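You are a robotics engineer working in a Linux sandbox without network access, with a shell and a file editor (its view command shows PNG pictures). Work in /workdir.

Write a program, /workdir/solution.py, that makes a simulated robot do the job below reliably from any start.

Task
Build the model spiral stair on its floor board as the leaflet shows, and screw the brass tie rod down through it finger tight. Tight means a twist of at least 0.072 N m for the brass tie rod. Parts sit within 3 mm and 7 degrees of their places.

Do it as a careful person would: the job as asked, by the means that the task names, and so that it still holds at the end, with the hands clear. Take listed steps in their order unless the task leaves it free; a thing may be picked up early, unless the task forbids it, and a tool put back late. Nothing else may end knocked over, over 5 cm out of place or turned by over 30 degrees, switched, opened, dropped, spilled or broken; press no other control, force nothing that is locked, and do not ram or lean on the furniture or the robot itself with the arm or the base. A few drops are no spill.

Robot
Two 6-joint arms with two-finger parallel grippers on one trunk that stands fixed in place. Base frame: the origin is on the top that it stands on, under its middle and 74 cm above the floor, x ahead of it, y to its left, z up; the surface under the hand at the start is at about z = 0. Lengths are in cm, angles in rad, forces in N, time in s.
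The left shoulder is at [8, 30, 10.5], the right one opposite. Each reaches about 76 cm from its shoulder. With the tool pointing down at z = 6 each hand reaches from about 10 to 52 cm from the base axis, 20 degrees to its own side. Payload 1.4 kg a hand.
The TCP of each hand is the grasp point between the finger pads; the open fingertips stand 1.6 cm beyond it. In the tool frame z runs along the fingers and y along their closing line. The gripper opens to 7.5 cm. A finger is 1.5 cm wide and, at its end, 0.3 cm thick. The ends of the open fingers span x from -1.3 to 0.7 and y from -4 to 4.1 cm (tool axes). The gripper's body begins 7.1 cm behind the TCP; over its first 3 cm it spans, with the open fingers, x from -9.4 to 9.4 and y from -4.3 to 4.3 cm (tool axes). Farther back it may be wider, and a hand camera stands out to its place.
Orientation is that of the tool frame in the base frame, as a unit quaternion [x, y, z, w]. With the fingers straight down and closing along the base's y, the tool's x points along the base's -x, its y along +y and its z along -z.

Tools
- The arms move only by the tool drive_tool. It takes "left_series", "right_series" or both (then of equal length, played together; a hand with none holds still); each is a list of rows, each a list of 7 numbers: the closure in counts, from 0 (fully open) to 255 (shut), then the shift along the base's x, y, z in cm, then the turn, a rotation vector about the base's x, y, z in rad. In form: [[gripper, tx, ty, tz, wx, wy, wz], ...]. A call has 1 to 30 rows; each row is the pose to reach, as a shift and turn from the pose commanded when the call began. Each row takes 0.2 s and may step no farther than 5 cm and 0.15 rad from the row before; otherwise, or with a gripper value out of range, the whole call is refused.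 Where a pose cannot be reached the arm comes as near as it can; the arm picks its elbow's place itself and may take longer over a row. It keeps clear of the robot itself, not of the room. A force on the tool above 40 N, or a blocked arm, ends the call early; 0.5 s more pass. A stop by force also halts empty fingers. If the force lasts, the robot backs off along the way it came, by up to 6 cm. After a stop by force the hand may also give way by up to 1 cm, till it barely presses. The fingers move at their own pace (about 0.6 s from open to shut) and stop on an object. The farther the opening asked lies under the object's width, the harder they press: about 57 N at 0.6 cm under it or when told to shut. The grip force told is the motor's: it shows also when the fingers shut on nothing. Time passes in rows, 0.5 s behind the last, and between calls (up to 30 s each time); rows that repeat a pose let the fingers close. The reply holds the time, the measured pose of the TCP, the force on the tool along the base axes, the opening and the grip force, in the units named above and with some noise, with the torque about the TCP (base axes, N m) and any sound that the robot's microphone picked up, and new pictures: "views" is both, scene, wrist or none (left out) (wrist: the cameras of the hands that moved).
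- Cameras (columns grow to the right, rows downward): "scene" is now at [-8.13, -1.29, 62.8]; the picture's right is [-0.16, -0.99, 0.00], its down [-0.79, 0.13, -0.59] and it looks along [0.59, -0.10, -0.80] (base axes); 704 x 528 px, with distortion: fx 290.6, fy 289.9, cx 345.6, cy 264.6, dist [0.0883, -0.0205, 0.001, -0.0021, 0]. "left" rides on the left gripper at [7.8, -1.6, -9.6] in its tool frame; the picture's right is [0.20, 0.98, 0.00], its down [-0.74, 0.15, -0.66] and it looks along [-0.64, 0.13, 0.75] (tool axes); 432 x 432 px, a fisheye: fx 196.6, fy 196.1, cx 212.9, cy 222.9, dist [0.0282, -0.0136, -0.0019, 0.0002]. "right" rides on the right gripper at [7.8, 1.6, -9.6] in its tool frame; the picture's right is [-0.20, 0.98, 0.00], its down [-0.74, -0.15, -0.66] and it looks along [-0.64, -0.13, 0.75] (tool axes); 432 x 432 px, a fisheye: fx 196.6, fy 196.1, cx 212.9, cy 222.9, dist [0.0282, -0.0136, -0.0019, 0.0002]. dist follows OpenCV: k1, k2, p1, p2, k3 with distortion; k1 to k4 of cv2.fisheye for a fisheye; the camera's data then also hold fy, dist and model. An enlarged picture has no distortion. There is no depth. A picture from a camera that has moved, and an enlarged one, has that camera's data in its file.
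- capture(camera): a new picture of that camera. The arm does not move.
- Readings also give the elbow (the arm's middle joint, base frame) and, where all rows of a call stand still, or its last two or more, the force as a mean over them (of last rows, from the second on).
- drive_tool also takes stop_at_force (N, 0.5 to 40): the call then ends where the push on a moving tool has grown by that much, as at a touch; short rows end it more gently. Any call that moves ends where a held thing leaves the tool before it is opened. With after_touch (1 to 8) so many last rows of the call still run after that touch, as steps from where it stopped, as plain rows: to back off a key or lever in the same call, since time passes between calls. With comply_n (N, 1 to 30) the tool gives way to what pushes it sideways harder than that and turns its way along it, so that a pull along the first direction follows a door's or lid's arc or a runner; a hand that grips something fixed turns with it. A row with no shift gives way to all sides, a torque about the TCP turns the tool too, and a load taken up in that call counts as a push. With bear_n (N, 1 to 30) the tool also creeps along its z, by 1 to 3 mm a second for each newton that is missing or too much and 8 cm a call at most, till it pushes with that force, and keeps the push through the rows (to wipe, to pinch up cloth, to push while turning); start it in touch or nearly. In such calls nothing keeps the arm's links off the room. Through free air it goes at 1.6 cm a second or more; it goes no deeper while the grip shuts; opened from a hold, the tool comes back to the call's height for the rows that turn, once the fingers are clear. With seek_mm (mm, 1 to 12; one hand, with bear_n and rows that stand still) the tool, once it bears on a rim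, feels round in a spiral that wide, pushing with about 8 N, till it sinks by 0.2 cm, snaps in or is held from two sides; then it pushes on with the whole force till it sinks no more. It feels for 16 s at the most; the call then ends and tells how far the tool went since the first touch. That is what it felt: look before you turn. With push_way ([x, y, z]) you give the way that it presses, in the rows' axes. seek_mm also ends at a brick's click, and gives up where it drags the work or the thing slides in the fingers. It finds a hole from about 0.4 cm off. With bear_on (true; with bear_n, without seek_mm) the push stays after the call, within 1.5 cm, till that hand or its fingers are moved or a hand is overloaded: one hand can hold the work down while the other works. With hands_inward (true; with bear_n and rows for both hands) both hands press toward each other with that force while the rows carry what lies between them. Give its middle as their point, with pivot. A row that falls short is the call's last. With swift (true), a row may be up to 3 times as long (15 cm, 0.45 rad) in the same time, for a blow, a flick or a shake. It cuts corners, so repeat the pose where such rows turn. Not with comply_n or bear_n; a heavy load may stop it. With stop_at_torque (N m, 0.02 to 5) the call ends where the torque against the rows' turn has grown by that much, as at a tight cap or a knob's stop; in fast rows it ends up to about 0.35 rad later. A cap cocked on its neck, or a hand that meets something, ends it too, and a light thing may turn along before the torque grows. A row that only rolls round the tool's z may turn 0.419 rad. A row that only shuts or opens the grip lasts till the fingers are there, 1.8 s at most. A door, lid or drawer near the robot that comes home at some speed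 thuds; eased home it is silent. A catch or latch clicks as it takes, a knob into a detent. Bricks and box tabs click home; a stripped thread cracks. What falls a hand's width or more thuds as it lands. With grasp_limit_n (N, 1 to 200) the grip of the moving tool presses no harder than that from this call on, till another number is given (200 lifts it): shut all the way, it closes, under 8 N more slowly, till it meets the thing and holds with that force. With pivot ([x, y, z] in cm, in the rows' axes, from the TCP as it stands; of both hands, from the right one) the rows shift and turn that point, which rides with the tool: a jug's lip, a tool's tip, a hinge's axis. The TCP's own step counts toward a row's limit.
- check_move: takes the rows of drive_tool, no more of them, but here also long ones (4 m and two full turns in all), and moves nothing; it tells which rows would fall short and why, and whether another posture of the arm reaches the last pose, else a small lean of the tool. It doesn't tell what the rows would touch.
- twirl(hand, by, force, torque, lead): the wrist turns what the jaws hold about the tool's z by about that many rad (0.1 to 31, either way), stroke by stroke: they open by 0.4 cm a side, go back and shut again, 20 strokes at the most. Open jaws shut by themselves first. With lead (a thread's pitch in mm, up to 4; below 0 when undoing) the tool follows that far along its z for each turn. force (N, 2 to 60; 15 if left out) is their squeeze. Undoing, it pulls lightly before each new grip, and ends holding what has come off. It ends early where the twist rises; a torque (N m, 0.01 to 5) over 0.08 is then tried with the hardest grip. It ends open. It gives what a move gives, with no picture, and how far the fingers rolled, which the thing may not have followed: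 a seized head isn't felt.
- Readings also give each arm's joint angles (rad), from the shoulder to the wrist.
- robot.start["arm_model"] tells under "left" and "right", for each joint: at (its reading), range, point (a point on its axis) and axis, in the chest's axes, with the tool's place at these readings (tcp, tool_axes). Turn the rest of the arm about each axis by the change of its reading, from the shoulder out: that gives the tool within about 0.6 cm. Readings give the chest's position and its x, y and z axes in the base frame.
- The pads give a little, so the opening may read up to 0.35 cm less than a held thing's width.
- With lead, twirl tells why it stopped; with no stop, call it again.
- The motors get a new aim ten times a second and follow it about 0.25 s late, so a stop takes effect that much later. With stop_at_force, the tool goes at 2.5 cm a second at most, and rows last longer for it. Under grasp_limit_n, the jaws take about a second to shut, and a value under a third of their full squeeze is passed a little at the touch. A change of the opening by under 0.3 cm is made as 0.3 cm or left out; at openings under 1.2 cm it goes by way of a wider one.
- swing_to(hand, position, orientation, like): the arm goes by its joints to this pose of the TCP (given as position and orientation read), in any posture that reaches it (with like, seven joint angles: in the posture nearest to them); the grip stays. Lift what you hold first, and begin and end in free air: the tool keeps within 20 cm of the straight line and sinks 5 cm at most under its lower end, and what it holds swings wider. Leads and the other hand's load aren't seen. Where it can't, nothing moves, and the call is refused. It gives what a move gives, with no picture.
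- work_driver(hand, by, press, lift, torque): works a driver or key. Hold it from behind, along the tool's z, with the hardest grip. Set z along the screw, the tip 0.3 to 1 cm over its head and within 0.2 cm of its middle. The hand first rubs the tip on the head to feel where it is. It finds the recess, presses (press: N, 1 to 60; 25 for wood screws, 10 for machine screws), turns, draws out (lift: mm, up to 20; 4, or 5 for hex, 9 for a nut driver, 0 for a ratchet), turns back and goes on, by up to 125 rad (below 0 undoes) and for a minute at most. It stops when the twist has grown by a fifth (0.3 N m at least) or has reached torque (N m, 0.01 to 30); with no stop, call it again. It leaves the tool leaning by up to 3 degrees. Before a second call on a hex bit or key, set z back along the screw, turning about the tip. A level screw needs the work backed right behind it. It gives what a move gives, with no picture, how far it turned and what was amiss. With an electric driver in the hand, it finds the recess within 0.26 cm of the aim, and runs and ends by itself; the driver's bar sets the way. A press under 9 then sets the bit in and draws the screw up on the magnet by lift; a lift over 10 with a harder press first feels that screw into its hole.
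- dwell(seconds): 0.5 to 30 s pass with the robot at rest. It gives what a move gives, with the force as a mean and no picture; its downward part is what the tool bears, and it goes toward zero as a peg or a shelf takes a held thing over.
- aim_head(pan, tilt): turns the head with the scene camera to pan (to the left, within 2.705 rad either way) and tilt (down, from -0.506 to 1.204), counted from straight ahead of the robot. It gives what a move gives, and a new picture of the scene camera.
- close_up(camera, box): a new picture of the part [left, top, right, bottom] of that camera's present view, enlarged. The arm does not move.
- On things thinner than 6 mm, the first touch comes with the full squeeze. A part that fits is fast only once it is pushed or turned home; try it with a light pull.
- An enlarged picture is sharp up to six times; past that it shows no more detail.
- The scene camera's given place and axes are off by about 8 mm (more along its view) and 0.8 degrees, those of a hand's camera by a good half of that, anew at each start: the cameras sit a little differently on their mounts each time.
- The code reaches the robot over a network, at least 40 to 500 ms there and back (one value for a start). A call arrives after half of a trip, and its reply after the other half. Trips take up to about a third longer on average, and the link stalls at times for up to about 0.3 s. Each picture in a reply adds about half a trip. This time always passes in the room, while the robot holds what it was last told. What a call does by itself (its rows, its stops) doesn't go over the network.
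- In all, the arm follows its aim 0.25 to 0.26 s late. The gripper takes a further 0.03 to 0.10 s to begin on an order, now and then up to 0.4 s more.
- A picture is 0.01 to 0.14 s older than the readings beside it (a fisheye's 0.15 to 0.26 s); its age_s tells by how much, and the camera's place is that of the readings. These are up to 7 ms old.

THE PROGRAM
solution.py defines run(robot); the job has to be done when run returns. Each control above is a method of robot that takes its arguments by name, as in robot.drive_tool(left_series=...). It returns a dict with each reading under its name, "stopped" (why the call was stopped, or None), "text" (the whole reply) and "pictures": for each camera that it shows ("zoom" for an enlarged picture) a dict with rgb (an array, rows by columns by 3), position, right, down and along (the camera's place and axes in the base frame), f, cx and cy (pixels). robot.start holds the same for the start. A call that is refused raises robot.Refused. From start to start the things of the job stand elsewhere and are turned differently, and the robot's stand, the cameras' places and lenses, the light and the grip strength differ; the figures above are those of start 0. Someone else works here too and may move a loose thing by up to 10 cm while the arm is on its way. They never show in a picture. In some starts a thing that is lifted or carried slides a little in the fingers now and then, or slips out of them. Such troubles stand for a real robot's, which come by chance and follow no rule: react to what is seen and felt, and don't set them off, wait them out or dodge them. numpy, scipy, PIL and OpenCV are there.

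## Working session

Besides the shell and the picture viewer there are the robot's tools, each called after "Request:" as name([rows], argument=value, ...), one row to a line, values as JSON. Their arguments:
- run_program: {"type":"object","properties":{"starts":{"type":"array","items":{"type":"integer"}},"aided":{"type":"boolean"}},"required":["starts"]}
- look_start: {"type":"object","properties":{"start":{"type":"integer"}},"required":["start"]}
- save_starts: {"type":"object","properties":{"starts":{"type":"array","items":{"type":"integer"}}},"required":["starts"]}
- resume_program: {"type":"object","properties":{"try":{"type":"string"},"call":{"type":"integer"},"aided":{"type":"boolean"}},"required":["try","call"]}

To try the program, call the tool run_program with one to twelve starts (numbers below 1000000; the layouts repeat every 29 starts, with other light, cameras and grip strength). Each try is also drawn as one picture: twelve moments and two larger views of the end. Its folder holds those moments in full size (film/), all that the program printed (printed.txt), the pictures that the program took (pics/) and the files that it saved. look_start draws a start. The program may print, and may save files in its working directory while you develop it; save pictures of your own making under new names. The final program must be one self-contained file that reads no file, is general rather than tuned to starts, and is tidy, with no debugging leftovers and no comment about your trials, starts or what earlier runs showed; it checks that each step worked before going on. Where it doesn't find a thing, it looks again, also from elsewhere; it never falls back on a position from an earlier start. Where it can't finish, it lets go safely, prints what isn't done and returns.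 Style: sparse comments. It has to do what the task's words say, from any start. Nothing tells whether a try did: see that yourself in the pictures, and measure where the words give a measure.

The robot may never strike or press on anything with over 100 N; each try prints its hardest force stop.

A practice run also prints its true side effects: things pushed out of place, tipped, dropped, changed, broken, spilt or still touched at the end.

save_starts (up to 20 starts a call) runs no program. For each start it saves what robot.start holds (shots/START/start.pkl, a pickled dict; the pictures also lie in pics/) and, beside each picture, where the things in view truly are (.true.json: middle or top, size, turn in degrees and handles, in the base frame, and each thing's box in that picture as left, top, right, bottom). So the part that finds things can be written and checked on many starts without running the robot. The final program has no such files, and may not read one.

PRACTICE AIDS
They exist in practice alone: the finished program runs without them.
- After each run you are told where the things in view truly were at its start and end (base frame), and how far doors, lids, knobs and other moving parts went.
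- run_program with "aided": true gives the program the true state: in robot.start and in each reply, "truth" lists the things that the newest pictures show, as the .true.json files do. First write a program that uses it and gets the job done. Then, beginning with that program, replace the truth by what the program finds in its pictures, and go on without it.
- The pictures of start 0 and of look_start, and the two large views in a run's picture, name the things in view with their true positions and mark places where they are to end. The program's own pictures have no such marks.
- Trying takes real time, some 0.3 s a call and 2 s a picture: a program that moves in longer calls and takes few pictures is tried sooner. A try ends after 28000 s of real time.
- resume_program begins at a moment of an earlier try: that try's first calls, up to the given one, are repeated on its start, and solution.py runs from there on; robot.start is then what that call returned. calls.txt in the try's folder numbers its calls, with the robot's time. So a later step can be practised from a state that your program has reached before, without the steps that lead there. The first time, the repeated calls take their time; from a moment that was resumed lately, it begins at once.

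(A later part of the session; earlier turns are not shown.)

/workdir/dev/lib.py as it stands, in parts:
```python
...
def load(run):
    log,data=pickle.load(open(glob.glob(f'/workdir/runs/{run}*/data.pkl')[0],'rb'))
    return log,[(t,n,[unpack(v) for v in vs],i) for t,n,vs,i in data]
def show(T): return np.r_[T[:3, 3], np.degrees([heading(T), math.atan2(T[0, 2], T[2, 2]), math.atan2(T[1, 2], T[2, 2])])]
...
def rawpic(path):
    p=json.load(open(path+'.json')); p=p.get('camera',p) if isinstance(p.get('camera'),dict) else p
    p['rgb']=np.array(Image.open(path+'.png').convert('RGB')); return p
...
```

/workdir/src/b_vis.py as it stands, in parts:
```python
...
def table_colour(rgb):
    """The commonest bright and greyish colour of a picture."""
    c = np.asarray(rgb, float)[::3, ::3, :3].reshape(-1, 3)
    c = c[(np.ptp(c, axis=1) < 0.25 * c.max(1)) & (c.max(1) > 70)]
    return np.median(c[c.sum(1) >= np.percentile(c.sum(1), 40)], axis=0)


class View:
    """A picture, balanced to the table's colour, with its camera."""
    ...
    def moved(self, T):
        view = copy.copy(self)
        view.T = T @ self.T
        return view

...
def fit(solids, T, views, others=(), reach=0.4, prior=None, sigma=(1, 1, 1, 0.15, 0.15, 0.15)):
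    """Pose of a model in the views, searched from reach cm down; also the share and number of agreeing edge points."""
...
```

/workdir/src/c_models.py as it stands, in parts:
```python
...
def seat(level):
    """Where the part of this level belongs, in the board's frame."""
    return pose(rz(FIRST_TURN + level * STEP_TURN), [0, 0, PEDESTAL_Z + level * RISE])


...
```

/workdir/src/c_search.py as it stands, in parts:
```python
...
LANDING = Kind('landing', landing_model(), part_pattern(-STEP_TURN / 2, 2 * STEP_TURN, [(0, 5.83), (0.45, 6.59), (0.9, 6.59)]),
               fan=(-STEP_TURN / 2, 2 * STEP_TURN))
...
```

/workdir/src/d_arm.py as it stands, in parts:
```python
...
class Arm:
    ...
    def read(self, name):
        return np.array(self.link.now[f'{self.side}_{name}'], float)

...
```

```bash
cd /workdir; cat src/f_3stack.py
```

```text
# ---------------------------------------------------------------- stacking

HUB_BOX = block([-1.3, 2.5], [-1.3, 1.3], [0, RISE + SPIGOT])
HOPELESS = 30.0


def kind_at(level):
    return TREAD if level < TREADS else LANDING


def approach(level):
    """A part's last poses over its seat, kept off the rail of the tread below."""
    return [pose(None, [0, 1.5, max(3.0, 9.5 - seat(level)[2, 3])]), pose(None, [0, 0.5, 1.9]), np.eye(4)]


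class Stacker(Mover):
    def lifting(self, kind, T, things):
        """The effort of lifting a part from T, for each arm and grasp."""
        stages = [raised(T, h) for h in (0, 3, 8)]
        return np.array([effort(arm, self.world.room(arm, things, alone=True), stages, GRASPS[kind].poses) for arm in self.arms])

    def seating(self, level):
        world, grasps = self.world, GRASPS[kind_at(level)]
        stages = [world.board.T @ seat(level) @ T for T in approach(level)[::-1]]
        costs = []
        for arm in self.arms:
            room = world.room(arm, world.fixed(level), alone=True)
            local = apply(inv(stages[0]), room.balls[:, :3])
            room.balls = room.balls[(local[:, 2] + room.balls[:, 3] > 0) & (np.linalg.norm(local, axis=1) > 2)]
            costs.append(grasps.cost + effort(arm, room, stages, grasps.poses))
        return np.array(costs)

    def choose(self):
        """The next move as arm, part, grasp and the place on the table to take it to (None: to its seat)."""
        world = self.world
        level, parts = len(world.stack), world.parts
        levels = range(level, TREADS + 1)
        seats = {k: self.seating(k) for k in levels}
        now = [self.lifting(p.kind, p.T, world.things(p)) + 3 * p.failures for p in parts]
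        later = [{k: self.lifting(p.kind, p.T, world.fixed(k)) for k in (3, 6, 9) if k > level} for p in parts]
        cost = np.full((len(parts), len(levels)), 1e4)
        for (i, p), k in itertools.product(enumerate(parts), levels):
            if p.kind is kind_at(k):
                lift = now[i] if k == level else later[i][3 * math.ceil(k / 3)]
                cost[i, k - level] = min((lift + seats[k]).min(), HOPELESS * (1 + np.isinf(lift).all() * (1 + (k == level))))
        cost[:, 0] -= 200
        order = {level + k: i for i, k in zip(*linear_sum_assignment(cost))}
        DBG.say('plan', [(int(k), int(i), round(float(cost[i, k - level] + 200 * (k == level)), 1)) for k, i in sorted(order.items())])  #D
        for k, i in order.items():
            if cost[i, k - level] == 2 * HOPELESS and np.isfinite(now[i]).any():
                move = self.restage(parts[i], now[i], seats[k])
                if move:
                    return move
        i = order.get(level)
        if i is None or parts[i].kind is not kind_at(level):
            raise Halted(f'no {kind_at(level).name} is to be seen')
        total = now[i] + seats[level]
        if total.min() < HOPELESS:
            a, g = np.unravel_index(total.argmin(), total.shape)
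            return self.arms[a], parts[i], GRASPS[parts[i].kind].poses[g], None
        move = self.restage(parts[i], now[i], seats[level])
        if move is None:
            raise Halted(f'the {parts[i].kind.name} is out of reach')
        return move

    def restage(self, part, lift, seating):
        """A move to a bare place on the table from which the part can be seated."""
        world, kind = self.world, part.kind
        for arm in self.arms:
            self.park(arm)
        view = world.scene()
        bare = (np.ptp(view.rgb, axis=2) < 28) & (view.rgb.mean(2) > 110)
        others = [t for t in world.parts if t is not part] + world.fixed(TREADS)
        taken = np.vstack([t.balls for t in others])[:, :2]
        foot = kind.balls[kind.balls[:, 2] < 1, :3]
        foot = np.vstack([ring(2.5, 0, 8), 1.3 * foot, foot])
        best, spots = (np.inf, None), 0
        for x, y, turn in self.rng.uniform([10, -42, -np.pi], [world.back - 4, 42, np.pi], (3000, 3)):
            T = pose(rz(turn), [x, y, 0])
            points = apply(T, foot)
            own = cdist(points[:, :2], part.balls[:, :2]).min(1) < 1.5
            if cdist(points[:, :2], taken).min() < 2 or not (own | (view.sample(view.project(points), bare * 1.0) > 0.9)).all():
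                continue
            there = self.lifting(kind, T, others)
            first = lift + there + GRASPS[kind].cost
            cost = 0.5 * first.min() + min((there + seating).min(), 2 * HOPELESS + 0.2 * np.linalg.norm(T[:2, 3] - [26, 0]))
            if cost < best[0]:
                a, g = np.unravel_index(first.argmin(), first.shape)
                best = cost, (self.arms[a], part, GRASPS[kind].poses[g], T)
            spots += 1
            if spots > 150 and best[0] < HOPELESS or spots > 500:
                break
        DBG.say('restage', kind.name, show(part.T), best[0], best[1] and show(best[1][3]), spots)  #D
        return best[1]

    def pick(self, arm, part, grasp):
        """Lifts a part; gives its pose in the hand, or None if it isn't as it was planned for."""
        world, kind, planned = self.world, part.kind, part.T
        self.acquaint(arm)
        self.move(arm, raised(part.T, 8) @ grasp)
        if part not in world.glance(arm, part.T[:2, 3], target=part):
            world.parts.remove(part)
            raise Halted(f'a {kind.name} is gone')
        stages = [raised(part.T, h) for h in (0, 3, 8)]
        if (part.kind is not kind or np.linalg.norm(between(planned, part.T) * [1, 1, 1, 8, 8, 8]) > 2
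                or np.isinf(effort(arm, world.room(arm, world.things(part)), stages, grasp[None])[0])):
            return None
        arm.line(raised(part.T, 2.5) @ grasp)
        L = inv(arm.tool) @ part.T
        views = [arm.look(), arm.look(apply(L, HUB_BOX), 1.6)]
        others = [arm.body()] + [(t.kind.solids, inv(arm.tool) @ t.T) for t in world.things(part) if t.distance(part) < 22]
        L, share = self.track(kind, L, views, others, 0.6)
        DBG.say('near', between(arm.tool @ L, part.T) * U, share)  #D
        DBG.draw('near', views, [(kind.solids, L)], others)  #D
        if share < 0.6 or np.linalg.norm(between(arm.tool @ L, part.T)[:3]) > 1.2:
            part.failures += 1
            arm.line(raised(arm.tool, 5.5))
            return None
        arm.anchor(L, part.T)
        arm.line(part.T @ grasp)
        arm.settle(part.T @ grasp, near=(0.1, 0.1, 0.08), angle=0.03, rounds=3)
        L = inv(arm.tool) @ part.T
        arm.grip(0)
        DBG.say('gripped', arm.gap, arm.read('gripper_force'), between(grasp, inv(L)) * U)  #D
        if not 1.5 < arm.gap < 2.4:
            part.failures += 1
            raise Halted('the grasp missed')
        world.parts.remove(part)
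        self.held = arm, part
        L[1, 3] = 0
        arm.line(raised(arm.tool, 8))
        return self.in_hand(arm, kind, L)

    def track(self, kind, L, views, others, reach):
        """Fits a part near a pose in the tool's frame; if that fits badly, from poses slid along the fingers, too."""
        best = L, 0.0
        for attempt in range(14):
            T = L
            if attempt:
                turn = rot([0, self.rng.normal() * 0.012 * attempt, 0])
                T = pose(turn, self.rng.normal(size=3) * [1, 0.2, 1] * 0.035 * attempt) @ L
            if attempt or reach > 0.3:
                T = fit(kind.solids, T, views[:1], others, max(reach, 0.6))[0]
            T, share, _ = fit(kind.solids, T, views, others, 0.2)
            best = max(best, (T, share), key=lambda b: b[1])
            if best[1] > 0.76 - 0.01 * attempt:
                break
        return best

    def in_hand(self, arm, kind, L):
        views = [arm.look(), arm.look(apply(L, HUB_BOX), 1.4)]
        T, share = self.track(kind, L, views, [arm.body()], 0.4)
        DBG.say('in hand', between(L, T) * U, share, arm.gap)  #D
        DBG.draw('held', views, [(kind.solids, T)], [arm.body()])  #D
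        DBG.keep('held', views, L=T, gap=arm.gap)  #D
        if share < 0.55 or arm.gap < 1.2:
            raise Halted(f'the {kind.name} is not in the fingers as it should be')
        return T

    def sight(self, arm, kind, L, reach=0.25):
        """The held part and its seat, both in the tool's frame."""
        world, level = self.world, len(self.world.stack)
        stair = world.stair_model()
        B = inv(arm.tool) @ world.board.T
        below = apply(B @ seat(level), block([-1.2, 1.2], [-1.2, 1.2], [-1.3, 0]))
        views = [arm.look(), arm.look(np.vstack([apply(L, HUB_BOX), below]))]
        L, held = self.track(kind, L, views, [arm.body(), (stair, B)], 0.25)
        others = [arm.body(), (kind.solids, L)]
        if reach > 0.3:
            B, share, _ = fit(stair, B, views[:1], others, reach)
            if share < 0.55:
                self.seek_stair(arm, views[0], others)
                B = inv(arm.tool) @ world.board.T
        B, share, _ = fit(stair, B, views, others, 0.25)
        S = B @ seat(level)
        if level:
            top = B @ world.stack[-1]
            rest = [BOARD.solids] + [TREAD.solids] * (level - 1)
            top, own, _ = fit(TREAD.solids, top, views, others + list(zip(rest, [B] + [B @ T for T in world.stack])), 0.15,
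                              sigma=(0.1, 0.1, 0.1, 0.003, 0.003, 0.05))
            top = inv(B) @ top
            twist = wrap(heading(top) - heading(seat(level - 1)))
            world.stack[-1] = seat(level - 1) @ pose(rz(twist))
            S = B @ pose(None, top[:3, 3] - seat(level - 1)[:3, 3]) @ seat(level) @ pose(rz(twist - np.clip(twist, -0.02, 0.02)))
            DBG.say('   top', show(inv(seat(level - 1)) @ top) * [10, 10, 10, 1, 1, 1], own)  #D
        DBG.say('sight: part in seat', show(inv(S) @ L) * [10, 10, 10, 1, 1, 1], held, share, 'innov', between(arm.tool @ B, world.board.T) * U, 'F', arm.read('contact_force'))  #D
        DBG.draw('sight', views, [(kind.solids, L), (stair, B)], [arm.body()])  #D
        DBG.keep('sight', views, L=L, B=B, gap=arm.gap, stack=list(world.stack))  #D
        if min(held, share) < 0.5:
            raise Halted(f'the {kind.name} or its seat is not to be seen')
        arm.anchor(B, world.board.T)
        return L, S

    def place(self, arm, kind, L):
        world, level = self.world, len(self.world.stack)
        over, beside, _ = approach(level)

        arm.lean, arm.offset = arm.at_stair
        self.move(arm, world.board.T @ seat(level) @ over @ inv(L), carried(L, kind.balls))
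        planned = world.board.T
        L, S = self.sight(arm, kind, L, 1.0)
        arm.at_stair = arm.lean, arm.offset
        if world.board.T is not planned:
            return self.place(arm, kind, L)
        target = arm.tool @ S
        arm.line(target @ beside @ inv(L), 1.2)
        for _ in range(5):
            for _ in range(5):
                poised = nudge(raised(target, SPIGOT - 0.05), -0.35 * arm.dip(L)[1])
                if np.linalg.norm(between(arm.tool @ L, poised)[:3]) > 0.6:
                    arm.line(raised(poised, 0.1) @ inv(L), 1.2)
                arm.settle(poised, L, (0.05, 0.05, 0.13))
                L, S = self.sight(arm, kind, L)
                target = arm.tool @ S
                miss, drift = between(target, arm.tool @ L), arm.dip(L)[1]
                miss += drift * (miss[2] - SPIGOT + 0.05)
                if np.linalg.norm(miss[:2]) < 0.09 and np.abs(miss[3:]).max() < 0.035:
                    break
            for _ in range(3):
                height = between(target, arm.tool @ L)[2]
                if height > 0.1:
                    arm.lower(L, min(height, 0.6))
            L, S = self.sight(arm, kind, L)
            target = arm.tool @ S
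            if (inv(S) @ L)[2, 3] < 0.22:
                break
            arm.lower(L, (inv(S) @ L)[2, 3] - SPIGOT - 0.3)
        else:
            raise Halted(f'the {kind.name} will not go onto its seat')
        arm.grip(OPEN)
        self.held = None
        L, S = self.sight(arm, kind, L)
        miss = between(np.eye(4), inv(S) @ L)
        twist = wrap(heading(inv(seat(level)) @ inv(world.board.T) @ arm.tool @ L))
        if np.linalg.norm(miss[:3]) > 0.2 or np.abs(miss[3:]).max() > 0.1:
            raise Halted(f'the {kind.name} does not sit')
        world.stack.append(seat(level) @ pose(rz(twist)))
        DBG.say('SEATED', level, np.degrees(twist))  #D
        arm.line(raised(arm.tool, 3))

    def set_down(self, arm, part, L, T):
        world = self.world
        self.move(arm, raised(T, 8) @ inv(L), carried(L, part.kind.balls))
        L = self.in_hand(arm, part.kind, L)
        arm.line(raised(T, 1.0) @ inv(L))
        arm.line(raised(T, -0.2) @ inv(L), 0.4)
        arm.grip(OPEN)
        self.held = None
        part.T = T
        world.parts.append(part)
        arm.line(raised(arm.tool, 8))
        if part not in world.glance(arm, T[:2, 3], target=part):
            raise Halted(f'the {part.kind.name} does not stand where it was put')

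    def step(self):
        arm, part, grasp, spot = self.choose()
        DBG.say('CHOSE', arm.side, part.kind.name, show(part.T), 'grasp yaw', np.degrees(math.atan2(-grasp[1, 0], -grasp[0, 0])), 'tilt', math.acos(-grasp[2, 2]), spot is not None and show(spot))  #D
        L = self.pick(arm, part, grasp)
        if L is not None and spot is None:
            self.place(arm, part.kind, L)
        elif L is not None:
            self.set_down(arm, part, L, spot)
```

```bash
cd /workdir; cat src/f_4rod.py src/z_dbg.py src/x_exp6.py src/x_exp7.py src/x_exp9.py
```

```text
# ---------------------------------------------------------------- the tie rod

TOP = PEDESTAL_Z + (TREADS + 1) * RISE
YAWS = np.radians(np.arange(-180, 180, 10))
KNOB_BOX = block([-1.2, 1.2], [-1.2, 1.2], [ROD_SHAFT - 1.2, ROD_SHAFT + 2.4])
MOUTH_BOX = block([-1, 1], [-1, 1], [TOP, TOP + 1.5])


def knob_grasp(yaw, tilt):
    """The tool's pose in the rod's frame with the knob between the finger pads."""
    R = tool_axes(yaw, tilt)
    return pose(R, (ROD_SHAFT + 0.55) * UP - R @ [-0.25, 0, 0.8])


def turning_grasp(yaw, tilt):
    """As knob_grasp, but with the fingertips above the knob's underside, clear of the column."""
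    R = tool_axes(yaw, tilt)
    return pose(R, polar(-0.15, yaw, ROD_SHAFT + 0.3) - R @ [0.4, 0, 1.6])


def fit_rod(L, views, others, reach, **options):
    """Fits the rod from several places along its own axis, where its long edges give no hold."""
    fits = []
    for slide in np.linspace(-reach, reach, 1 + 2 * int(reach / 0.25)) if reach >= 0.25 else [0]:
        T = fit(ROD.solids, L @ pose(None, slide * UP), views, others, reach, **options)[0]
        fits.append(fit(ROD.solids, T, views, others, 0.15, **options))
    return max(fits, key=lambda f: f[2])[:2]


class Builder(Stacker):
    def round_column(self, arm):
        """The room, but for the rod and the column that it goes into."""
        world = self.world
        room = world.room(arm, world.things(world.rod), alone=True)
        room.balls = room.balls[np.linalg.norm(room.balls[:, :2] - world.board.T[:2, 3], axis=1) > 1.5]
        return room

    def plan_rod(self):
        """Arm, tilt, the yaws at the stand and at the stair, and the least height of the tip that the hand can reach."""
        world, plans = self.world, []
        foot, axis = (pose(None, t.T[:3, 3]) for t in (world.rod, world.board))
        for arm, tilt in itertools.product(self.arms, (0.8, 0.9, 1.0, 1.1, 1.2)):
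            grasps = np.array([knob_grasp(yaw, tilt) for yaw in YAWS])
            room = world.room(arm, world.things(world.rod), alone=True)
            take = np.maximum(effort(arm, room, [raised(foot, h) for h in (0, 3, 7)], grasps),
                              effort(arm, room, [foot], grasps @ pose(None, -5 * UP)))
            for low in (3.5, 5, 6.5, 8):
                put = effort(arm, self.round_column(arm), [raised(axis, h) for h in np.linspace(low, TOP + 2.5, 8)], grasps)
                plans.append((take.min() + 2 * put.min() + 2 * low + 4 * tilt, arm, tilt, YAWS[take.argmin()], YAWS[put.argmin()], low))
        cost, *plan = min(plans, key=lambda p: p[0])
        DBG.say('rod plan', cost, plan[0].side, plan[1:])  #D
        if np.isinf(cost):
            raise Halted('the tie rod is out of reach')
        return plan

    def rod_views(self, arm, L):
        return [arm.look(), arm.look(apply(L, KNOB_BOX))]

    def take_rod(self, arm, grasp):
        """Draws the rod out of its stand; gives its pose in the hand, or None if it has been moved."""
        world = self.world
        self.acquaint(arm)
        self.move(arm, pose(None, world.rod.T[:3, 3]) @ grasp @ pose(None, -5 * UP))
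        view, tool, centre = arm.look(), arm.tool, world.stand.T[:2, 3]
        found = detect([RACK], view.moved(tool), [(arm.body()[0], tool)], centre - 12, centre + 12, 3)
        if not found:
            raise Halted('the tie rod is gone')
        rack = inv(tool) @ found[0].T
        rack = fit(RACK.solids, rack, [view], [arm.body()], 0.5)[0]
        moved = found[0].distance(world.stand) > 2.5
        world.stand.T = upright(tool @ rack) if moved else pose(rz(heading(tool @ rack)), world.stand.T[:3, 3])
        world.rod.T = pose(None, world.stand.T[:3, 3] + ROD_FOOT * UP)
        DBG.say('rack', between(tool @ rack, world.stand.T) * U, found[0].quality)  #D
        DBG.draw('rack', [view], [(RACK.solids, rack)], [arm.body()])  #D
        arm.anchor(rack, world.stand.T)
        if moved:
            return None
        L = inv(arm.tool) @ world.rod.T
        others = [arm.body(), (STAND.solids, rack)]
        views = self.rod_views(arm, L)
        L, share = fit_rod(L, views, others, 0.6)
        DBG.say('rod', between(arm.tool @ L, world.rod.T) * U, share)  #D
        DBG.draw('rod', views, [(ROD.solids, L)], others)  #D
        rod = arm.tool @ L
        rod[:3, :3] = onto(UP, rod[:3, 2])
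        arm.line(rod @ grasp, 1.2)
        arm.settle(rod @ grasp, near=(0.07, 0.07, 0.08), angle=0.02)
        L = inv(arm.tool) @ rod
        arm.grip(0, 20)
        DBG.say('gripped rod', arm.gap, arm.read('gripper_force'))  #D
        if not 1.1 < arm.gap < 1.9:
            raise Halted('the grasp missed the knob')
        self.held, world.rod = (arm, world.rod), None
        arm.line(raised(arm.tool, 7), 0.8)
        return L

    def mouth(self, B, views, others):
        """The top of the loose column, with the board's axes, near the board's pose B."""
        stair, n = self.world.stair_model(), len(LANDING.solids)
        rest = stair[:-n] + stair[2 - n:], B
        top = fit(LANDING.solids[:2], B @ self.world.stack[-1], views, others + [rest], 0.15, sigma=[0.05] * 3 + [1e-4] * 3)[0]
        return pose(B[:3, :3], apply(top, RISE * UP))

    def sight_rod(self, arm, L, reach=0.5, correct=True):
        """The held rod and the column's mouth, both in the tool's frame."""
        world = self.world
        stair, B = world.stair_model(), inv(arm.tool) @ world.board.T
        views = self.rod_views(arm, L)
        B = fit(stair, B, views[:1], [arm.body(), (ROD.solids, L)], reach)[0]
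        views.append(arm.look(apply(B, MOUTH_BOX), 1.0))
        L, held = fit_rod(L, views, [arm.body(), (stair, B)], 0.3)
        others = [arm.body(), (ROD.solids, L)]
        B, share, _ = fit(stair, B, views, others, 0.25)
        M = self.mouth(B, views, others)
        DBG.say('sight rod', show(inv(M) @ L), 'mouth', (inv(B) @ M)[:3, 3], 'knob', apply(L, [0, 0, ROD_SHAFT + 0.55]), held, share, 'innov', between(arm.tool @ M, raised(world.board.T, TOP)) * U, 'F', arm.read('contact_force'))  #D
        DBG.draw('sightrod', views, [(ROD.solids, L), (stair, B)], [arm.body()])  #D
        DBG.keep('sightrod', views, L=L, B=B, M=M, gap=arm.gap)  #D
        if min(held, share) < 0.5 or arm.gap < 1.1:
            raise Halted('the tie rod or the column is not to be seen')
        if correct:
            arm.anchor(B, world.board.T)
        return L, M

    def watch(self, guess, rod, reach=0.5):
        """The scene camera's picture of the column's top, what hides it, and the landing's pose; None if it isn't seen."""
        world = self.world
        view, hiding = world.scene(world.whole, apply(guess, HUB_BOX)), world.arm_bodies() + [(ROD.solids, rod)]
        below = inv(world.stack[-1])
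        model = LANDING.solids + [s for T in world.stack[-3:-1] for s in placed(TREAD.solids, below @ T)]
        T = fit(model, guess, [view], hiding, reach, sigma=(1, 1, 0.01, 0.05, 0.05, 0.05))[0]
        T, share, agree = fit(model, T, [view], hiding, 0.15, sigma=(1, 1, 0.01, 0.05, 0.05, 0.05))
        DBG.say('   watch', show(T), share, agree)  #D
        DBG.draw('watch', [view], [(model, T)], hiding)  #D
        DBG.keep('watch', [view], T=T, guess=guess)  #D
        return (view, hiding[:-1], T) if share > 0.6 and agree > 150 else None

    def second_sight(self, arm, L, M, top):
        """The held rod, turned about its knob to where both cameras agree that the tip is."""
        rod, seen = inv(M) @ L, self.watch(top, arm.tool @ L)
        if seen is None:
            return L
        view, hiding, top = seen
        B = top @ inv(self.world.stack[-1])
        N = self.mouth(B, [view], hiding + [(ROD.solids, raised(B, TOP) @ rod)])
        far, share = fit_rod(N @ rod, [view], hiding + [(self.world.stair_model(), B)], 0.5, sigma=(1, 1, 1, 0.02, 0.02, 0.02))
        tip, other = rod[:3, 3], (inv(N) @ far)[:3, 3]
        ray, across = unit(other - apply(inv(N), view.eye)), unit(np.cross(UP, apply(inv(M), arm.camera.eye)))
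        hidden = np.isfinite(cast(hiding, view.eye, unit(N[:3, 3] - view.eye)[None])[0][0])
        DBG.say('   second sight', other, share, hidden)  #D
        DBG.draw('far', [view], [(ROD.solids, far)], hiding)  #D
        if share < 0.6 or hidden or np.linalg.norm(np.cross(ray, other - tip)) > 0.7:
            return L
        hand = np.outer(across, across) / 0.05 ** 2 + np.diag(1 / np.square([0.3, 0.3, 0.12]))
        scene = (np.eye(3) - np.outer(ray, ray)) / 0.04 ** 2
        tip = np.linalg.solve(hand + scene, hand @ tip + scene @ other)
        return M @ pose(onto(rod[:3, 2], apply(rod, ROD_SHAFT * UP) - tip) @ rod[:3, :3], tip)

    def enter(self, arm, L, yaw, top):
        """Pecks at the column's mouth till the tip is in it."""
        for attempt in range(8):
            aside = self.rng.normal(size=3) * [1, 1, 0] * 0.04 * max(attempt - 1, 0)
            for _ in range(7):
                L, M = self.sight_rod(arm, L)
                L = self.second_sight(arm, L, M, top)
                mouth, drift = (arm.tool @ M)[:3, 3] + aside, arm.dip(L)[1][:3]
                tip = (arm.tool @ L)[:3, 3] - mouth
                miss = np.linalg.norm(tip + tip[2] * drift)
                DBG.say('   tip', tip, 'miss', miss)  #D
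                if miss < 0.09 and tip[2] < 0.7:
                    break
                if tip[2] < 0.15:
                    arm.lower(L, tip[2] - 0.5)
                goal = pose(rz(yaw), mouth - (0.4 if miss < 0.4 else 0.9) * drift)
                arm.settle(goal, L, (0.05, 0.05, 0.13), (0.03, 0.03, 0.2), 4)
            else:
                continue
            for _ in range(3):
                left = (arm.tool @ L)[2, 3] - mouth[2] + 0.6
                if left > 0.15:
                    arm.lower(L, min(left, 0.5))
            now, M = self.sight_rod(arm, L, correct=False)
            depth = -(inv(M) @ now)[2, 3]
            if depth > 0.3:
                return L
            arm.lower(L, -0.5 - max(depth, 0))
        raise Halted('the tie rod will not go into the column')

    def thread(self, arm, L, yaws, low, rest):
        """Lowers the rod through the loose column, steering so that its top stays where it stood, and lets go."""
        world, top, steer, stalls = self.world, rest, np.zeros(6), 0
        mouth, to_mouth = raised(pose(None, world.board.T[:3, 3]), TOP), pose(None, RISE * UP)
        aim = height = (arm.tool @ L)[2, 3]
        for _ in range(25):
            along = pose(None, (TOP - aim) * UP)
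            goal = nudge(mouth, steer) @ pose(rz(np.interp(aim, [low, TOP], yaws)))
            arm.line(goal @ inv(L @ along), 0.6)
            arm.settle(goal, L @ along, (0.13, 0.13, 0.5), (0.02, 0.02, 0.2), 3)
            before, height = height, (arm.tool @ L)[2, 3]
            views = self.rod_views(arm, L)
            now, share = fit_rod(L, views, [arm.body(), (world.stair_model(), inv(arm.tool) @ world.board.T)], 0.3)
            slip = apply(inv(L) @ now, ROD_SHAFT * UP) - ROD_SHAFT * UP
            if share > 0.5 and abs(slip[2]) > 0.15:
                L = L @ pose(None, slip[2] * UP)
                height += slip[2]
            seen = self.watch(top, arm.tool @ L, 0.8)
            lean = np.zeros(6)
            if seen:
                top = seen[2]
                lean = between(rest @ to_mouth, top @ to_mouth) * [1, 1, 0, 1, 1, 0]
            DBG.say('thread', aim, height, 'lean', lean * U, 'steer', steer * U, 'slip', slip, share, 'F', arm.read('contact_force'))  #D
            steer -= lean * ([0.7] * 3 + [0.5 * (height < TOP - 3)] * 3)
            stalls += height > aim + 0.8
            if stalls > 3 or arm.gap < 1.1:
                break
            if np.linalg.norm(lean[:2]) < 0.35:
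                if height < low + 0.5:
                    arm.grip(OPEN)
                    world.rod, self.held = Thing(ROD, raised(mouth, PEDESTAL_Z - TOP)), None
                    arm.line(arm.tool @ pose(None, -4 * UP))
                    return
                aim = max(low, min(aim, height) - (1.5 if height > TOP - 2 else 2.5))
        raise Halted('the tie rod sticks in the column')

    def plan_turn(self):
        """Arm, tilt and the widest run of yaws, clockwise, through which the hand can turn the knob."""
        plans = []
        stages = [pose(None, self.world.board.T[:3, 3] + (TOP - ROD_SHAFT + h) * UP) for h in (0, 1.0)]
        for arm, tilt in itertools.product(self.arms, (0.3, 0.4, 0.45, 0.5, 0.6, 0.7)):
            cost = effort(arm, self.round_column(arm), stages, np.array([turning_grasp(yaw, tilt) for yaw in YAWS]))
            for i, j in itertools.combinations(range(len(YAWS)), 2):
                if j - i > 2:
                    plans.append((cost[i:j + 1].max() + 6 * tilt - min(j - i, 9), arm, tilt, YAWS[[j, i]]))
        cost, *plan = min(plans, key=lambda p: p[0])
        DBG.say('turn plan', cost, plan[0].side, plan[1], np.degrees(plan[2]))  #D
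        if np.isinf(cost):
            raise Halted('the knob is out of reach')
        return plan

    def sight_knob(self, arm, reach=0.5):
        """Corrects the arm by the knob; gives the gap between the knob and the column."""
        world = self.world
        stair, B, L = world.stair_model(), inv(arm.tool) @ world.board.T, inv(arm.tool) @ world.rod.T
        views = [arm.look()]
        B = fit(stair, B, views, [arm.body(), (ROD.solids, L)], reach)[0]
        rod = inv(world.board.T) @ world.rod.T
        views.append(arm.look(apply(B @ rod, KNOB_BOX), 1.3))
        B, share, _ = fit(stair, B, views, [arm.body(), (ROD.solids, B @ rod)], 0.25)
        local, others = [v.moved(inv(B)) for v in views], [(arm.body()[0], inv(B)), (stair, np.eye(4))]
        rod, own = fit_rod(rod, local, others, reach * 0.6, sigma=(0.01, 0.01, 1, 0.003, 0.003, 0.003))
        knob = apply(rod, ROD_SHAFT * UP)
        gap = knob[2] - self.mouth(np.eye(4), local, others[:1] + [(ROD.solids, rod)])[2, 3]
        DBG.say('sight knob', knob, 'gap', round(gap, 3), 'in hand', apply(B @ rod, [0, 0, ROD_SHAFT + 0.55]), share, own, 'innov', between(arm.tool @ raised(B, 0) @ pose(None, TOP * UP), raised(world.board.T, TOP)) * U)  #D
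        DBG.draw('knob', views, [(ROD.solids, B @ rod), (stair, B)], [arm.body()])  #D
        DBG.keep('knob', views, L=B @ rod, B=B, gap=arm.gap)  #D
        if min(share, own) < 0.5:
            raise Halted('the knob is not to be seen')
        world.rod.T = pose(None, world.board.T[:3, 3] + rod[2, 3] * UP)
        arm.anchor(B @ pose(None, knob * [1, 1, 0]), world.board.T)
        return gap
import pickle, time, os
np.set_printoptions(precision=2, suppress=True, linewidth=220)
class Dbg:
    def __init__(self):
        self.log = []; self.n = 0; self.k = 0; self.t = 0; self.level = 2; self.data = []; self.truth = None; self.quiet = False; self.out = None
    def call(self, name, args, reply):
        self.n += 1; self.t = reply.get('t', self.t)
        if reply.get('truth'): self.truth = reply['truth']
        self.log.append((name, args, {k: v for k, v in reply.items() if k not in ('pictures', 'truth')}))
        if reply.get('stopped'): self.say('STOPPED', reply['stopped'])
        txt = reply.get('text', '')
        for line in txt.split('\n'):
            if any(w in line.lower() for w in ('sound', 'heard', 'thud', 'click', 'crack', 'short', 'slip', 'slid')): self.say('TEXT', line[:200])
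    def say(self, *a, level=1):
        if level <= self.level:
            if self.out is None: self.out = open('log.txt', 'w', buffering=1)
            print(f'[{self.n} {self.t:.0f}s]', *[round(float(x), 3) if isinstance(x, (float, np.floating)) else x for x in a], file=self.out)
    def draw(self, tag, views, bodies, hidden=()):
        if self.quiet: return
        ims = []
        for view in views:
            k = 1.5 if view.w < 500 else 1
            im = cv2.resize(np.clip(np.ascontiguousarray(view.rgb[:, :, ::-1]) * 1.15, 0, 255).astype(np.uint8), None, fx=k, fy=k, interpolation=cv2.INTER_CUBIC)
            for i, (S, T) in enumerate(bodies):
                c = contour(S, T, view, [b for j, b in enumerate(bodies) if j != i] + list(hidden), 5.0)
                if not c: continue
                uv = view.project(apply(T, c['local']))
                off, st = find_edges(view, uv, c['normal'], c['step'], 3)
                for u, o, s in zip(uv, off, st):
                    cv2.circle(im, tuple(np.round(((u + 0.5) * k - 0.5) * 16).astype(int)), 16, (0, 255, 0) if abs(o) < 1.3 and s > 7 else (255, 0, 255), -1, cv2.LINE_AA, 4)
            ims.append(im)
        H = max(i.shape[0] for i in ims)
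        cv2.imwrite(f'd{self.n:04d}_{tag}.jpg', np.hstack([np.pad(i, ((0, H - i.shape[0]), (0, 0), (0, 0))) for i in ims]), [cv2.IMWRITE_JPEG_QUALITY, 88])
    def keep(self, tag, views, **info):
        vs = []
        for v in views:
            v = copy.copy(v); v.rgb = cv2.imencode('.png', np.clip(v.rgb, 0, 255).round().astype(np.uint8))[1]; vs.append(v.__dict__)
        self.data.append((tag, self.n, vs, info))
    def save(self):
        pickle.dump((self.log, self.data), open('data.pkl', 'wb'))
DBG = Dbg()
def show(T): return np.r_[T[:3, 3], np.degrees([heading(T), math.atan2(T[0, 2], T[2, 2]), math.atan2(T[1, 2], T[2, 2])])]
U = np.array([10, 10, 10, 57.3, 57.3, 57.3])
class Resumed:
    def __init__(self, robot, start):
        self.r = robot
        first = pickle.load(open(f'/workdir/shots/{start}/start.pkl', 'rb'))
        self.start = {**first, **robot.start, 'pictures': first['pictures']}
    def __getattr__(self, name): return getattr(self.r, name)
def save_state(b, tag):
    w = b.world
    th = lambda t: t and (t.kind.name, t.T)
    arms = [{k: (v.__dict__ if k == 'camera' and v else v) for k, v in a.__dict__.items() if k not in ('link', 'chain')} for a in b.arms]
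    pickle.dump(dict(arms=arms, things={k: th(getattr(w, k)) for k in ('board', 'rod', 'stand', 'leaflet')}, parts=[th(p) for p in w.parts], rest={k: getattr(w, k) for k in ('stack', 'back', 'unseen', 'scene_fix')}), open(f'state_{tag}.pkl', 'wb'))
    DBG.say('STATE', tag)
def load_state(b, path):
    d = pickle.load(open(path, 'rb')); w = b.world
    kinds = {k.name: k for k in (TREAD, LANDING, BOARD, ROD, STAND, LEAFLET)}
    for a, s in zip(b.arms, d['arms']):
        a.__dict__.update(s); v = View.__new__(View); v.__dict__.update(s['camera']); a.camera = v
    for k, t in d['things'].items(): setattr(w, k, t and Thing(kinds[t[0]], t[1]))
    w.parts = [Thing(kinds[t[0]], t[1]) for t in d['parts']]
    w.__dict__.update(d['rest'])
def run(robot):
    t0 = time.time()
    b = Stacker(robot)
    try:
        b.wake(); b.survey()
        for _ in range(16):
            if len(b.world.stack) == 10: break
            b.step()
        for arm in b.arms: b.park(arm)
    except Exception as e:
        import traceback
        DBG.say(traceback.format_exc()); print('ERR', repr(e))
    finally:
        DBG.save()
        print('real', time.time() - t0, 'stack', len(b.world.stack))
def run(robot):
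    t0 = time.time()
    b = Builder(Resumed(robot, 0)); w = b.world
    try:
        for arm in b.arms:
            arm.aim = b.parked(arm); arm.closure = int(round(255 * (1 - OPEN / 7.5)))
            arm.calibrate()
        w.stack = [seat(k) for k in range(10)]
        w.board = Thing(BOARD, pose(None, [31.77, -7.22, 0])); w.scene_fix = raised(np.eye(4), -0.98)
        whole = w.scene()
        w.find_board(whole); w.find_leaflet(whole); w.find_rod(whole)
        arm, tilt, yaw0, yaw1, low = b.plan_rod()
        L = b.take_rod(arm, knob_grasp(yaw0, tilt))
        views = b.rod_views(arm, L) + [arm.look(apply(L, block([-1, 1], [-1, 1], [-1, 1.5])))]
        L2, share = fit_rod(L, views, [arm.body()], 0.6)
        DBG.say('rod held', between(L, L2) * U, share); DBG.draw('rodheld', views, [(ROD.solids, L2)], [arm.body()]); DBG.keep('rodheld', views, L=L2, gap=arm.gap)
        L = L2
        sv = w.scene(whole, apply(arm.tool @ L, block([-1, 1], [-1, 1], [-1, 1.5])))
        arm.lean, arm.offset = arm.at_stair
        T = pose(None, w.board.T[:3, 3] + (TOP + 2.5) * UP)
        G = knob_grasp(yaw1, tilt)
        L = L @ pose(rz(heading(inv(G @ L))))
        b.move(arm, T @ inv(L), carried(L, ROD.balls))
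        save_state(b, 'over'); pickle.dump(L, open('L.pkl', 'wb'))
        B = inv(arm.tool) @ w.board.T
        views = b.rod_views(arm, L) + [arm.look(apply(B, block([-2, 2], [-2, 2], [TOP - 1.5, TOP + 4])))]
        stair = w.stair_model()
        B, s1, _ = fit(stair, B, views[:1], [arm.body(), (ROD.solids, L)], 1.5)
        B, s1, _ = fit(stair, B, views, [arm.body(), (ROD.solids, L)], 0.4)
        L, s2 = fit_rod(L, views, [arm.body(), (stair, B)], 0.4)
        DBG.say('over', show(inv(B) @ L), s1, s2, between(arm.tool @ B, w.board.T) * U)
        DBG.draw('over', views, [(ROD.solids, L), (stair, B)], [arm.body()]); DBG.keep('over', views, L=L, B=B, gap=arm.gap)
        sv = w.scene(whole, apply(w.board.T, block([-2, 2], [-2, 2], [TOP - 1.5, TOP + 4])))
        DBG.keep('scene', [sv], board=w.board.T)
    except Exception as e:
        import traceback
        DBG.say(traceback.format_exc()); print('ERR', repr(e))
    finally:
        DBG.save()
        print('real', time.time() - t0, 'stack', len(b.world.stack))
def run(robot):
    t0 = time.time()
    b = Builder(Resumed(robot, 0)); w = b.world
    try:
        load_state(b, '/workdir/runs/011_start0/state_over.pkl'); L = pickle.load(open('/workdir/runs/011_start0/L.pkl', 'rb'))
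        w.stack = [seat(k) for k in range(10)]
        arm = b.arms[1]
        w.whole = w.scene()
        L, M = b.sight_rod(arm, L, 1.5)
        yaw = heading(arm.tool @ L)
        top = b.watch(w.board.T @ w.stack[-1], arm.tool @ L, 1.2)[2]
        top = b.watch(top, arm.tool @ L)[2]
        L = b.enter(arm, L, yaw, top)
        b.thread(arm, L, [yaw, yaw], 3.8, top)
        arm, tilt, (first, last) = b.plan_turn()
        G = turning_grasp((first + last) / 2, tilt)
        b.move(arm, w.rod.T @ G @ pose(None, -4 * UP))
        b.sight_knob(arm, 1.5)
        arm.line(w.rod.T @ G)
        b.sight_knob(arm)
        save_state(b, 'knob')
    except Exception as e:
        import traceback
        DBG.say(traceback.format_exc()); print('ERR', repr(e))
    finally:
        DBG.save()
        print('real', time.time() - t0, 'stack', len(b.world.stack))
```

```bash
cd /workdir; ls runs/; ls runs/014_start0 | grep -v "^d0" ; ls runs/015_start0; grep -v -E "settle|pulse|detect" runs/014_start0/log.txt | tail -22 | cut -c1-260; tail -12 runs/014_start0/calls.txt | cut -c1-200; tail -8 runs/015_start0/calls.txt | cut -c1-200; cat solution.py | head -40
```

```text
001_start0
003_start0
004_start0
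005_start0
006_start0
007_start0
008_start0
008_start1
008_start10
008_start11
008_start2
008_start3
008_start4
008_start5
008_start6
008_start7
008_start8
008_start9
009_start0
010_start0
011_start0
012_start0
013_start0
014_start0
015_start0
calls.txt
data.pkl
film
film.png
log.txt
pics
printed.txt
solution.py
calls.txt
film
film.png
pics
printed.txt
solution.py
[71 1068s] thread 15.691 15.595 lean [ 0.09 -0.13 -0.   -0.74 -0.15  0.  ] steer [-0.17  0.42  0.    0.    0.    0.  ] slip [-0.   -0.01 -0.04] 0.861 F [1.8 0.5 1.1]
[75 1073s]    watch [32.02 -7.53 16.56 60.04  0.46 -0.16] 0.81 723
[75 1073s] thread 13.095 13.089 lean [ 0.66 -0.05 -0.   -1.04  0.32  0.  ] steer [-0.23  0.51  0.    0.    0.    0.  ] slip [-0.02 -0.01 -0.05] 0.858 F [ 0.3  0.1 -1.7]
[79 1079s]    watch [31.98 -7.53 16.55 59.84  0.02 -0.62] 0.838 746
[79 1079s] thread 10.589 10.587 lean [ 0.15 -0.12 -0.   -0.57 -0.11  0.  ] steer [-0.69  0.54  0.    0.52 -0.16  0.  ] slip [-0.02  0.04 -0.05] 0.894 F [-0.7 -0.1  0.2]
[83 1084s]    watch [31.99 -7.52 16.54 59.81  0.04 -1.06] 0.857 716
[83 1084s] thread 8.087 8.153 lean [ 0.26 -0.14 -0.   -0.13 -0.09  0.  ] steer [-0.79  0.63  0.    0.8  -0.1   0.  ] slip [ 0.   -0.01 -0.04] 0.855 F [-1.1 -0.5 -0.4]
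[87 1089s]    watch [32.   -7.5  16.54 59.81  0.1  -0.98] 0.868 727
[87 1089s] thread 5.587 5.754 lean [ 0.38  0.03 -0.   -0.21 -0.04  0.  ] steer [-0.97  0.72  0.    0.87 -0.06  0.  ] slip [ 0.02 -0.01 -0.05] 0.897 F [-1.8 -0.7 -0.8]
[91 1094s]    watch [32.02 -7.45 16.53 59.71  0.33 -0.29] 0.879 712
[91 1094s] thread 3.8 3.893 lean [ 0.66  0.7  -0.   -0.9   0.2   0.  ] steer [-1.24  0.7   0.    0.98 -0.04  0.  ] slip [-0.   -0.   -0.08] 0.896 F [-0.3 -0.3  0.5]
[93 1101s] turn plan -2.975 right 0.45 [90.  0.]
[93 1101s] route right 2 [[29.0, -10.0, 26.0], [30.0, -9.0, 25.0]]
[96 1105s] sight knob [-0.    0.   20.19] gap 2.098 in hand [-0.72  0.25  4.07] 0.269 0.214 innov [ 1.91 -2.95 -3.83  2.99 -0.3  -0.1 ]
[96 1105s] Traceback (most recent call last):
  File "solution.py", line 1908, in run
    b.sight_knob(arm, 1.5)
    ~~~~~~~~~~~~^^^^^^^^^^
  File "solution.py", line 1824, in sight_knob
    raise Halted('the knob is not to be seen')
<run_path>.Halted: the knob is not to be seen

658 1089.7 s capture
659 1090.3 s close_up
660 1091.3 s close_up
661 1094.5 s drive_tool
662 1094.9 s capture
663 1095.5 s close_up
664 1096.5 s close_up
665 1098.2 s drive_tool
666 1100.6 s drive_tool
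667 1105.0 s drive_tool
668 1105.4 s capture
669 1106.2 s close_up
671 1105.0 s close_up
672 1105.5 s capture
673 1108.1 s drive_tool
674 1108.6 s close_up
675 1109.3 s capture
676 1113.8 s drive_tool
677 1114.2 s close_up
678 1114.9 s capture
import pickle, numpy as np
def run(robot):
    log,_=pickle.load(open('/workdir/runs/014_start0/data.pkl','rb'))
    calls=[a for n,a,r in log if n=='drive_tool'][-3:]
    def look():
        robot.close_up(camera='scene', box=[325,172,442,260]); robot.capture(camera='right')
    look()
    robot.drive_tool(**calls[0]); look()
    robot.dwell(seconds=3); look()
    rows=np.array(calls[1]['right_series']); print(rows.round(2))
    robot.drive_tool(**calls[1]); look()
    robot.drive_tool(**calls[2]); look()
```

```bash
cd /workdir; ls dev; cat dev/lib.py dev/mont.py; cat /tmp/w/t2.py; nproc; free -g
```

```text
F1.pkl
P1.pkl
P2.pkl
an1.py
an10.py
an2.py
an3.py
an4.py
an5.py
an6.py
an7.py
an8.py
an9.py
base0.py
base1.py
cal2.py
calib.py
dbg.py
exp1.py
exp2.py
exp3.py
head.py
kin.py
lib.py
mod0.py
mod1.py
mont.py
t.py
vis.py
import glob,os
for f in ['a_geom.py','b_vis.py','c_models.py','c_search.py','d_arm.py']+sorted(os.path.basename(x) for x in glob.glob('/workdir/src/[ef]_*.py'))+['z_dbg.py']: exec(compile(open('/workdir/src/'+f).read(),f,'exec'))
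def unpack(d):
    v=View.__new__(View); v.__dict__.update(d); v.rgb=cv2.imdecode(d['rgb'],1).astype(np.float32); return v
def load(run):
    log,data=pickle.load(open(glob.glob(f'/workdir/runs/{run}*/data.pkl')[0],'rb'))
    return log,[(t,n,[unpack(v) for v in vs],i) for t,n,vs,i in data]
def show(T): return np.r_[T[:3, 3], np.degrees([heading(T), math.atan2(T[0, 2], T[2, 2]), math.atan2(T[1, 2], T[2, 2])])]
U=np.array([10,10,10,57.3,57.3,57.3])
os.makedirs('/tmp/w',exist_ok=True); os.chdir('/tmp/w')
import json
from PIL import Image
def rawpic(path):
    p=json.load(open(path+'.json')); p=p.get('camera',p) if isinstance(p.get('camera'),dict) else p
    p['rgb']=np.array(Image.open(path+'.png').convert('RGB')); return p
def pic(run,name,cam='scene'):
    d=glob.glob(f'/workdir/runs/{run}')[0]+'/pics/'
    return View(rawpic(d+name),table_colour(rawpic(d+'000_'+cam)['rgb']))
def truth(s): return json.load(open(f'/workdir/shots/{s}/pics/000_scene.true.json'))['things']
import sys; DBG.out=sys.stdout
import sys, cv2, numpy as np
out, cols, size = sys.argv[1], int(sys.argv[2]), int(sys.argv[3])
ims=[]
for f in sys.argv[4:]:
    im=cv2.imread(f); s=size/max(im.shape[:2])
    im=cv2.resize(im,None,fx=s,fy=s,interpolation=cv2.INTER_AREA if s<1 else cv2.INTER_CUBIC)
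    cv2.putText(im,f.split('/')[-1][:-4],(3,14),0,0.45,(0,255,255),1)
    ims.append(im)
H=max(i.shape[0] for i in ims); W=max(i.shape[1] for i in ims)
ims=[np.pad(i,((0,H-i.shape[0]),(0,W-i.shape[1]),(0,0))) for i in ims]
while len(ims)%cols: ims.append(np.zeros_like(ims[0]))
cv2.imwrite(out,np.vstack([np.hstack(ims[i:i+cols]) for i in range(0,len(ims),cols)]))
exec(open('/workdir/dev/lib.py').read())
import time
DBG.level=1; DBG.quiet=True
class R: pass
def make(s):
    r=R(); r.start=pickle.load(open(f'/workdir/shots/{s}/start.pkl','rb'))
    b=Stacker(r); w=b.world
    for x in truth(s):
        yaw=np.radians(x.get('yaw',0))
        if x['name']=='stair floor board': w.board=Thing(BOARD,pose(rz(yaw+np.pi/2),[*x['centre'][:2],0]))
        if x['name']=='stair tread': w.parts.append(Thing(TREAD,pose(rz(yaw),[*x['centre'][:2],0])@pose(None,[-2.6,0,0])))
        if x['name']=='stair landing': w.parts.append(Thing(LANDING,pose(rz(yaw),[*x['centre'][:2],0])@pose(None,[-2.6,-1.9,0])))
        if x['name']=='brass tie rod': w.rod=Thing(ROD,pose(None,[*x['centre'][:2],0.6])); w.stand=Thing(STAND,pose(None,[*x['centre'][:2],0]))
    w.arm_bodies=lambda: []
    w.find_leaflet(pic(f'008_start{s}','014_scene'))
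    return b
if __name__=='__main__':
  for s in range(12):
    b=make(s); w=b.world
    t0=time.time()
    print(s,len(w.parts),'seat feasible',[np.isfinite(b.seating(k)).sum(1).tolist() for k in range(10)])
    print('   lift feasible',[np.isfinite(b.lifting(p.kind,p.T,w.things(p))).sum(1).tolist() for p in w.parts])
    b.restage=lambda *a: print('   RESTAGE')
    try: b.choose()
    except Halted as e: print(e)
    print('   time',time.time()-t0)
2
               total        used        free      shared  buff/cache   available
Mem:               3           0           3           0           0           3
Swap:              0           0           0
```

```bash
cd /workdir; ls runs/015_start0/pics | tr '\n' ' '; cat > /tmp/w/t7.py <<'EOF'
exec(open('/workdir/dev/lib.py').read())
log,data=load('014')
w=[d for d in data if d[0]=='watch'][-1]
T=w[3]['T']; v0=w[2][0]
stack=[seat(k) for k in range(10)]
white=table_colour(pickle.load(open('/workdir/shots/0/start.pkl','rb'))['pictures']['scene']['rgb'])
fix=pickle.load(open('/workdir/runs/011_start0/state_over.pkl','rb'))['rest']['scene_fix']
for f in sorted(glob.glob('/workdir/runs/015_start0/pics/*zoom*.png')):
    v=View(rawpic(f[:-4]),white).moved(fix)
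    A,s,n=fit(LANDING.solids,T,[v],[],0.6,sigma=(1,1,0.01,0.05,0.05,0.1))
    A,s,n=fit(LANDING.solids,A,[v],[],0.2,sigma=(1,1,0.01,0.05,0.05,0.1))
    print(f[-14:],show(A),s,n)
for n,a,r in log[-8:]:
    if n=='drive_tool': print(np.array(a['right_series']).round(2)[[0,-4,-2,-1] if len(a['right_series'])>3 else slice(None)], r['right_position'], r['right_contact_force'], r['right_finger_gap'])
EOF
python3 /tmp/w/t7.py
```

```text
724_zoom.json 724_zoom.png 725_zoom.json 725_zoom.png 726_right.json 726_right.png 728_zoom.json 728_zoom.png 729_right.json 729_right.png 731_zoom.json 731_zoom.png 732_right.json 732_right.png 734_zoom.json 734_zoom.png 735_right.json 735_right.png 737_zoom.json 737_zoom.png 738_right.json 738_right.png s/724_zoom.png [32.04 -7.45 16.53 59.94  0.2  -0.32] 0.817531305903399 457
s/725_zoom.png [32.05 -7.45 16.53 59.93  0.23 -0.3 ] 0.8240574506283662 459
s/728_zoom.png [31.93 -7.57 16.53 63.48 -0.13 -1.13] 0.8003533568904594 453
s/731_zoom.png [31.93 -7.57 16.53 63.48 -0.13 -1.14] 0.7975133214920072 449
s/734_zoom.png [31.93 -7.57 16.53 63.48 -0.13 -1.13] 0.8546099290780141 482
s/737_zoom.png [31.93 -7.57 16.53 63.48 -0.1  -1.12] 0.8628472222222222 497
[[143.    -0.08   0.08   0.09   0.    -0.    -0.  ]
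 [143.    -0.08   0.08   0.09   0.    -0.    -0.  ]] [32.91, -8.23, 20.11] [0.3, -0.9, 0.4] 3.29
[[143.    -0.39  -0.7    1.47   0.01  -0.03   0.01]
 [143.    -1.96  -3.12   3.16   0.01  -0.03   0.01]
 [143.    -1.96  -3.12   3.16   0.01  -0.03   0.01]
 [143.    -1.79  -2.9    2.08  -0.    -0.     0.  ]] [30.89, -10.98, 22.24] [-2.9, -0.2, -2.0] 3.29
[[143.    -0.05   0.2    0.77   0.01  -0.02   0.04]
 [143.     0.79   2.11   2.15  -0.47   0.35  -0.23]
 [143.     0.79   2.11   2.15  -0.47   0.35  -0.23]
 [143.     0.89   1.92   2.12  -0.46   0.34  -0.22]] [31.87, -9.09, 24.29] [-0.2, -1.1, 0.3] 3.29
```

```bash
cd /workdir/runs/015_start0/pics; python3 /workdir/dev/mont.py /tmp/w/m.jpg 2 640 725_zoom.png 726_right.png 728_zoom.png 729_right.png
```

```text
(no output)
```

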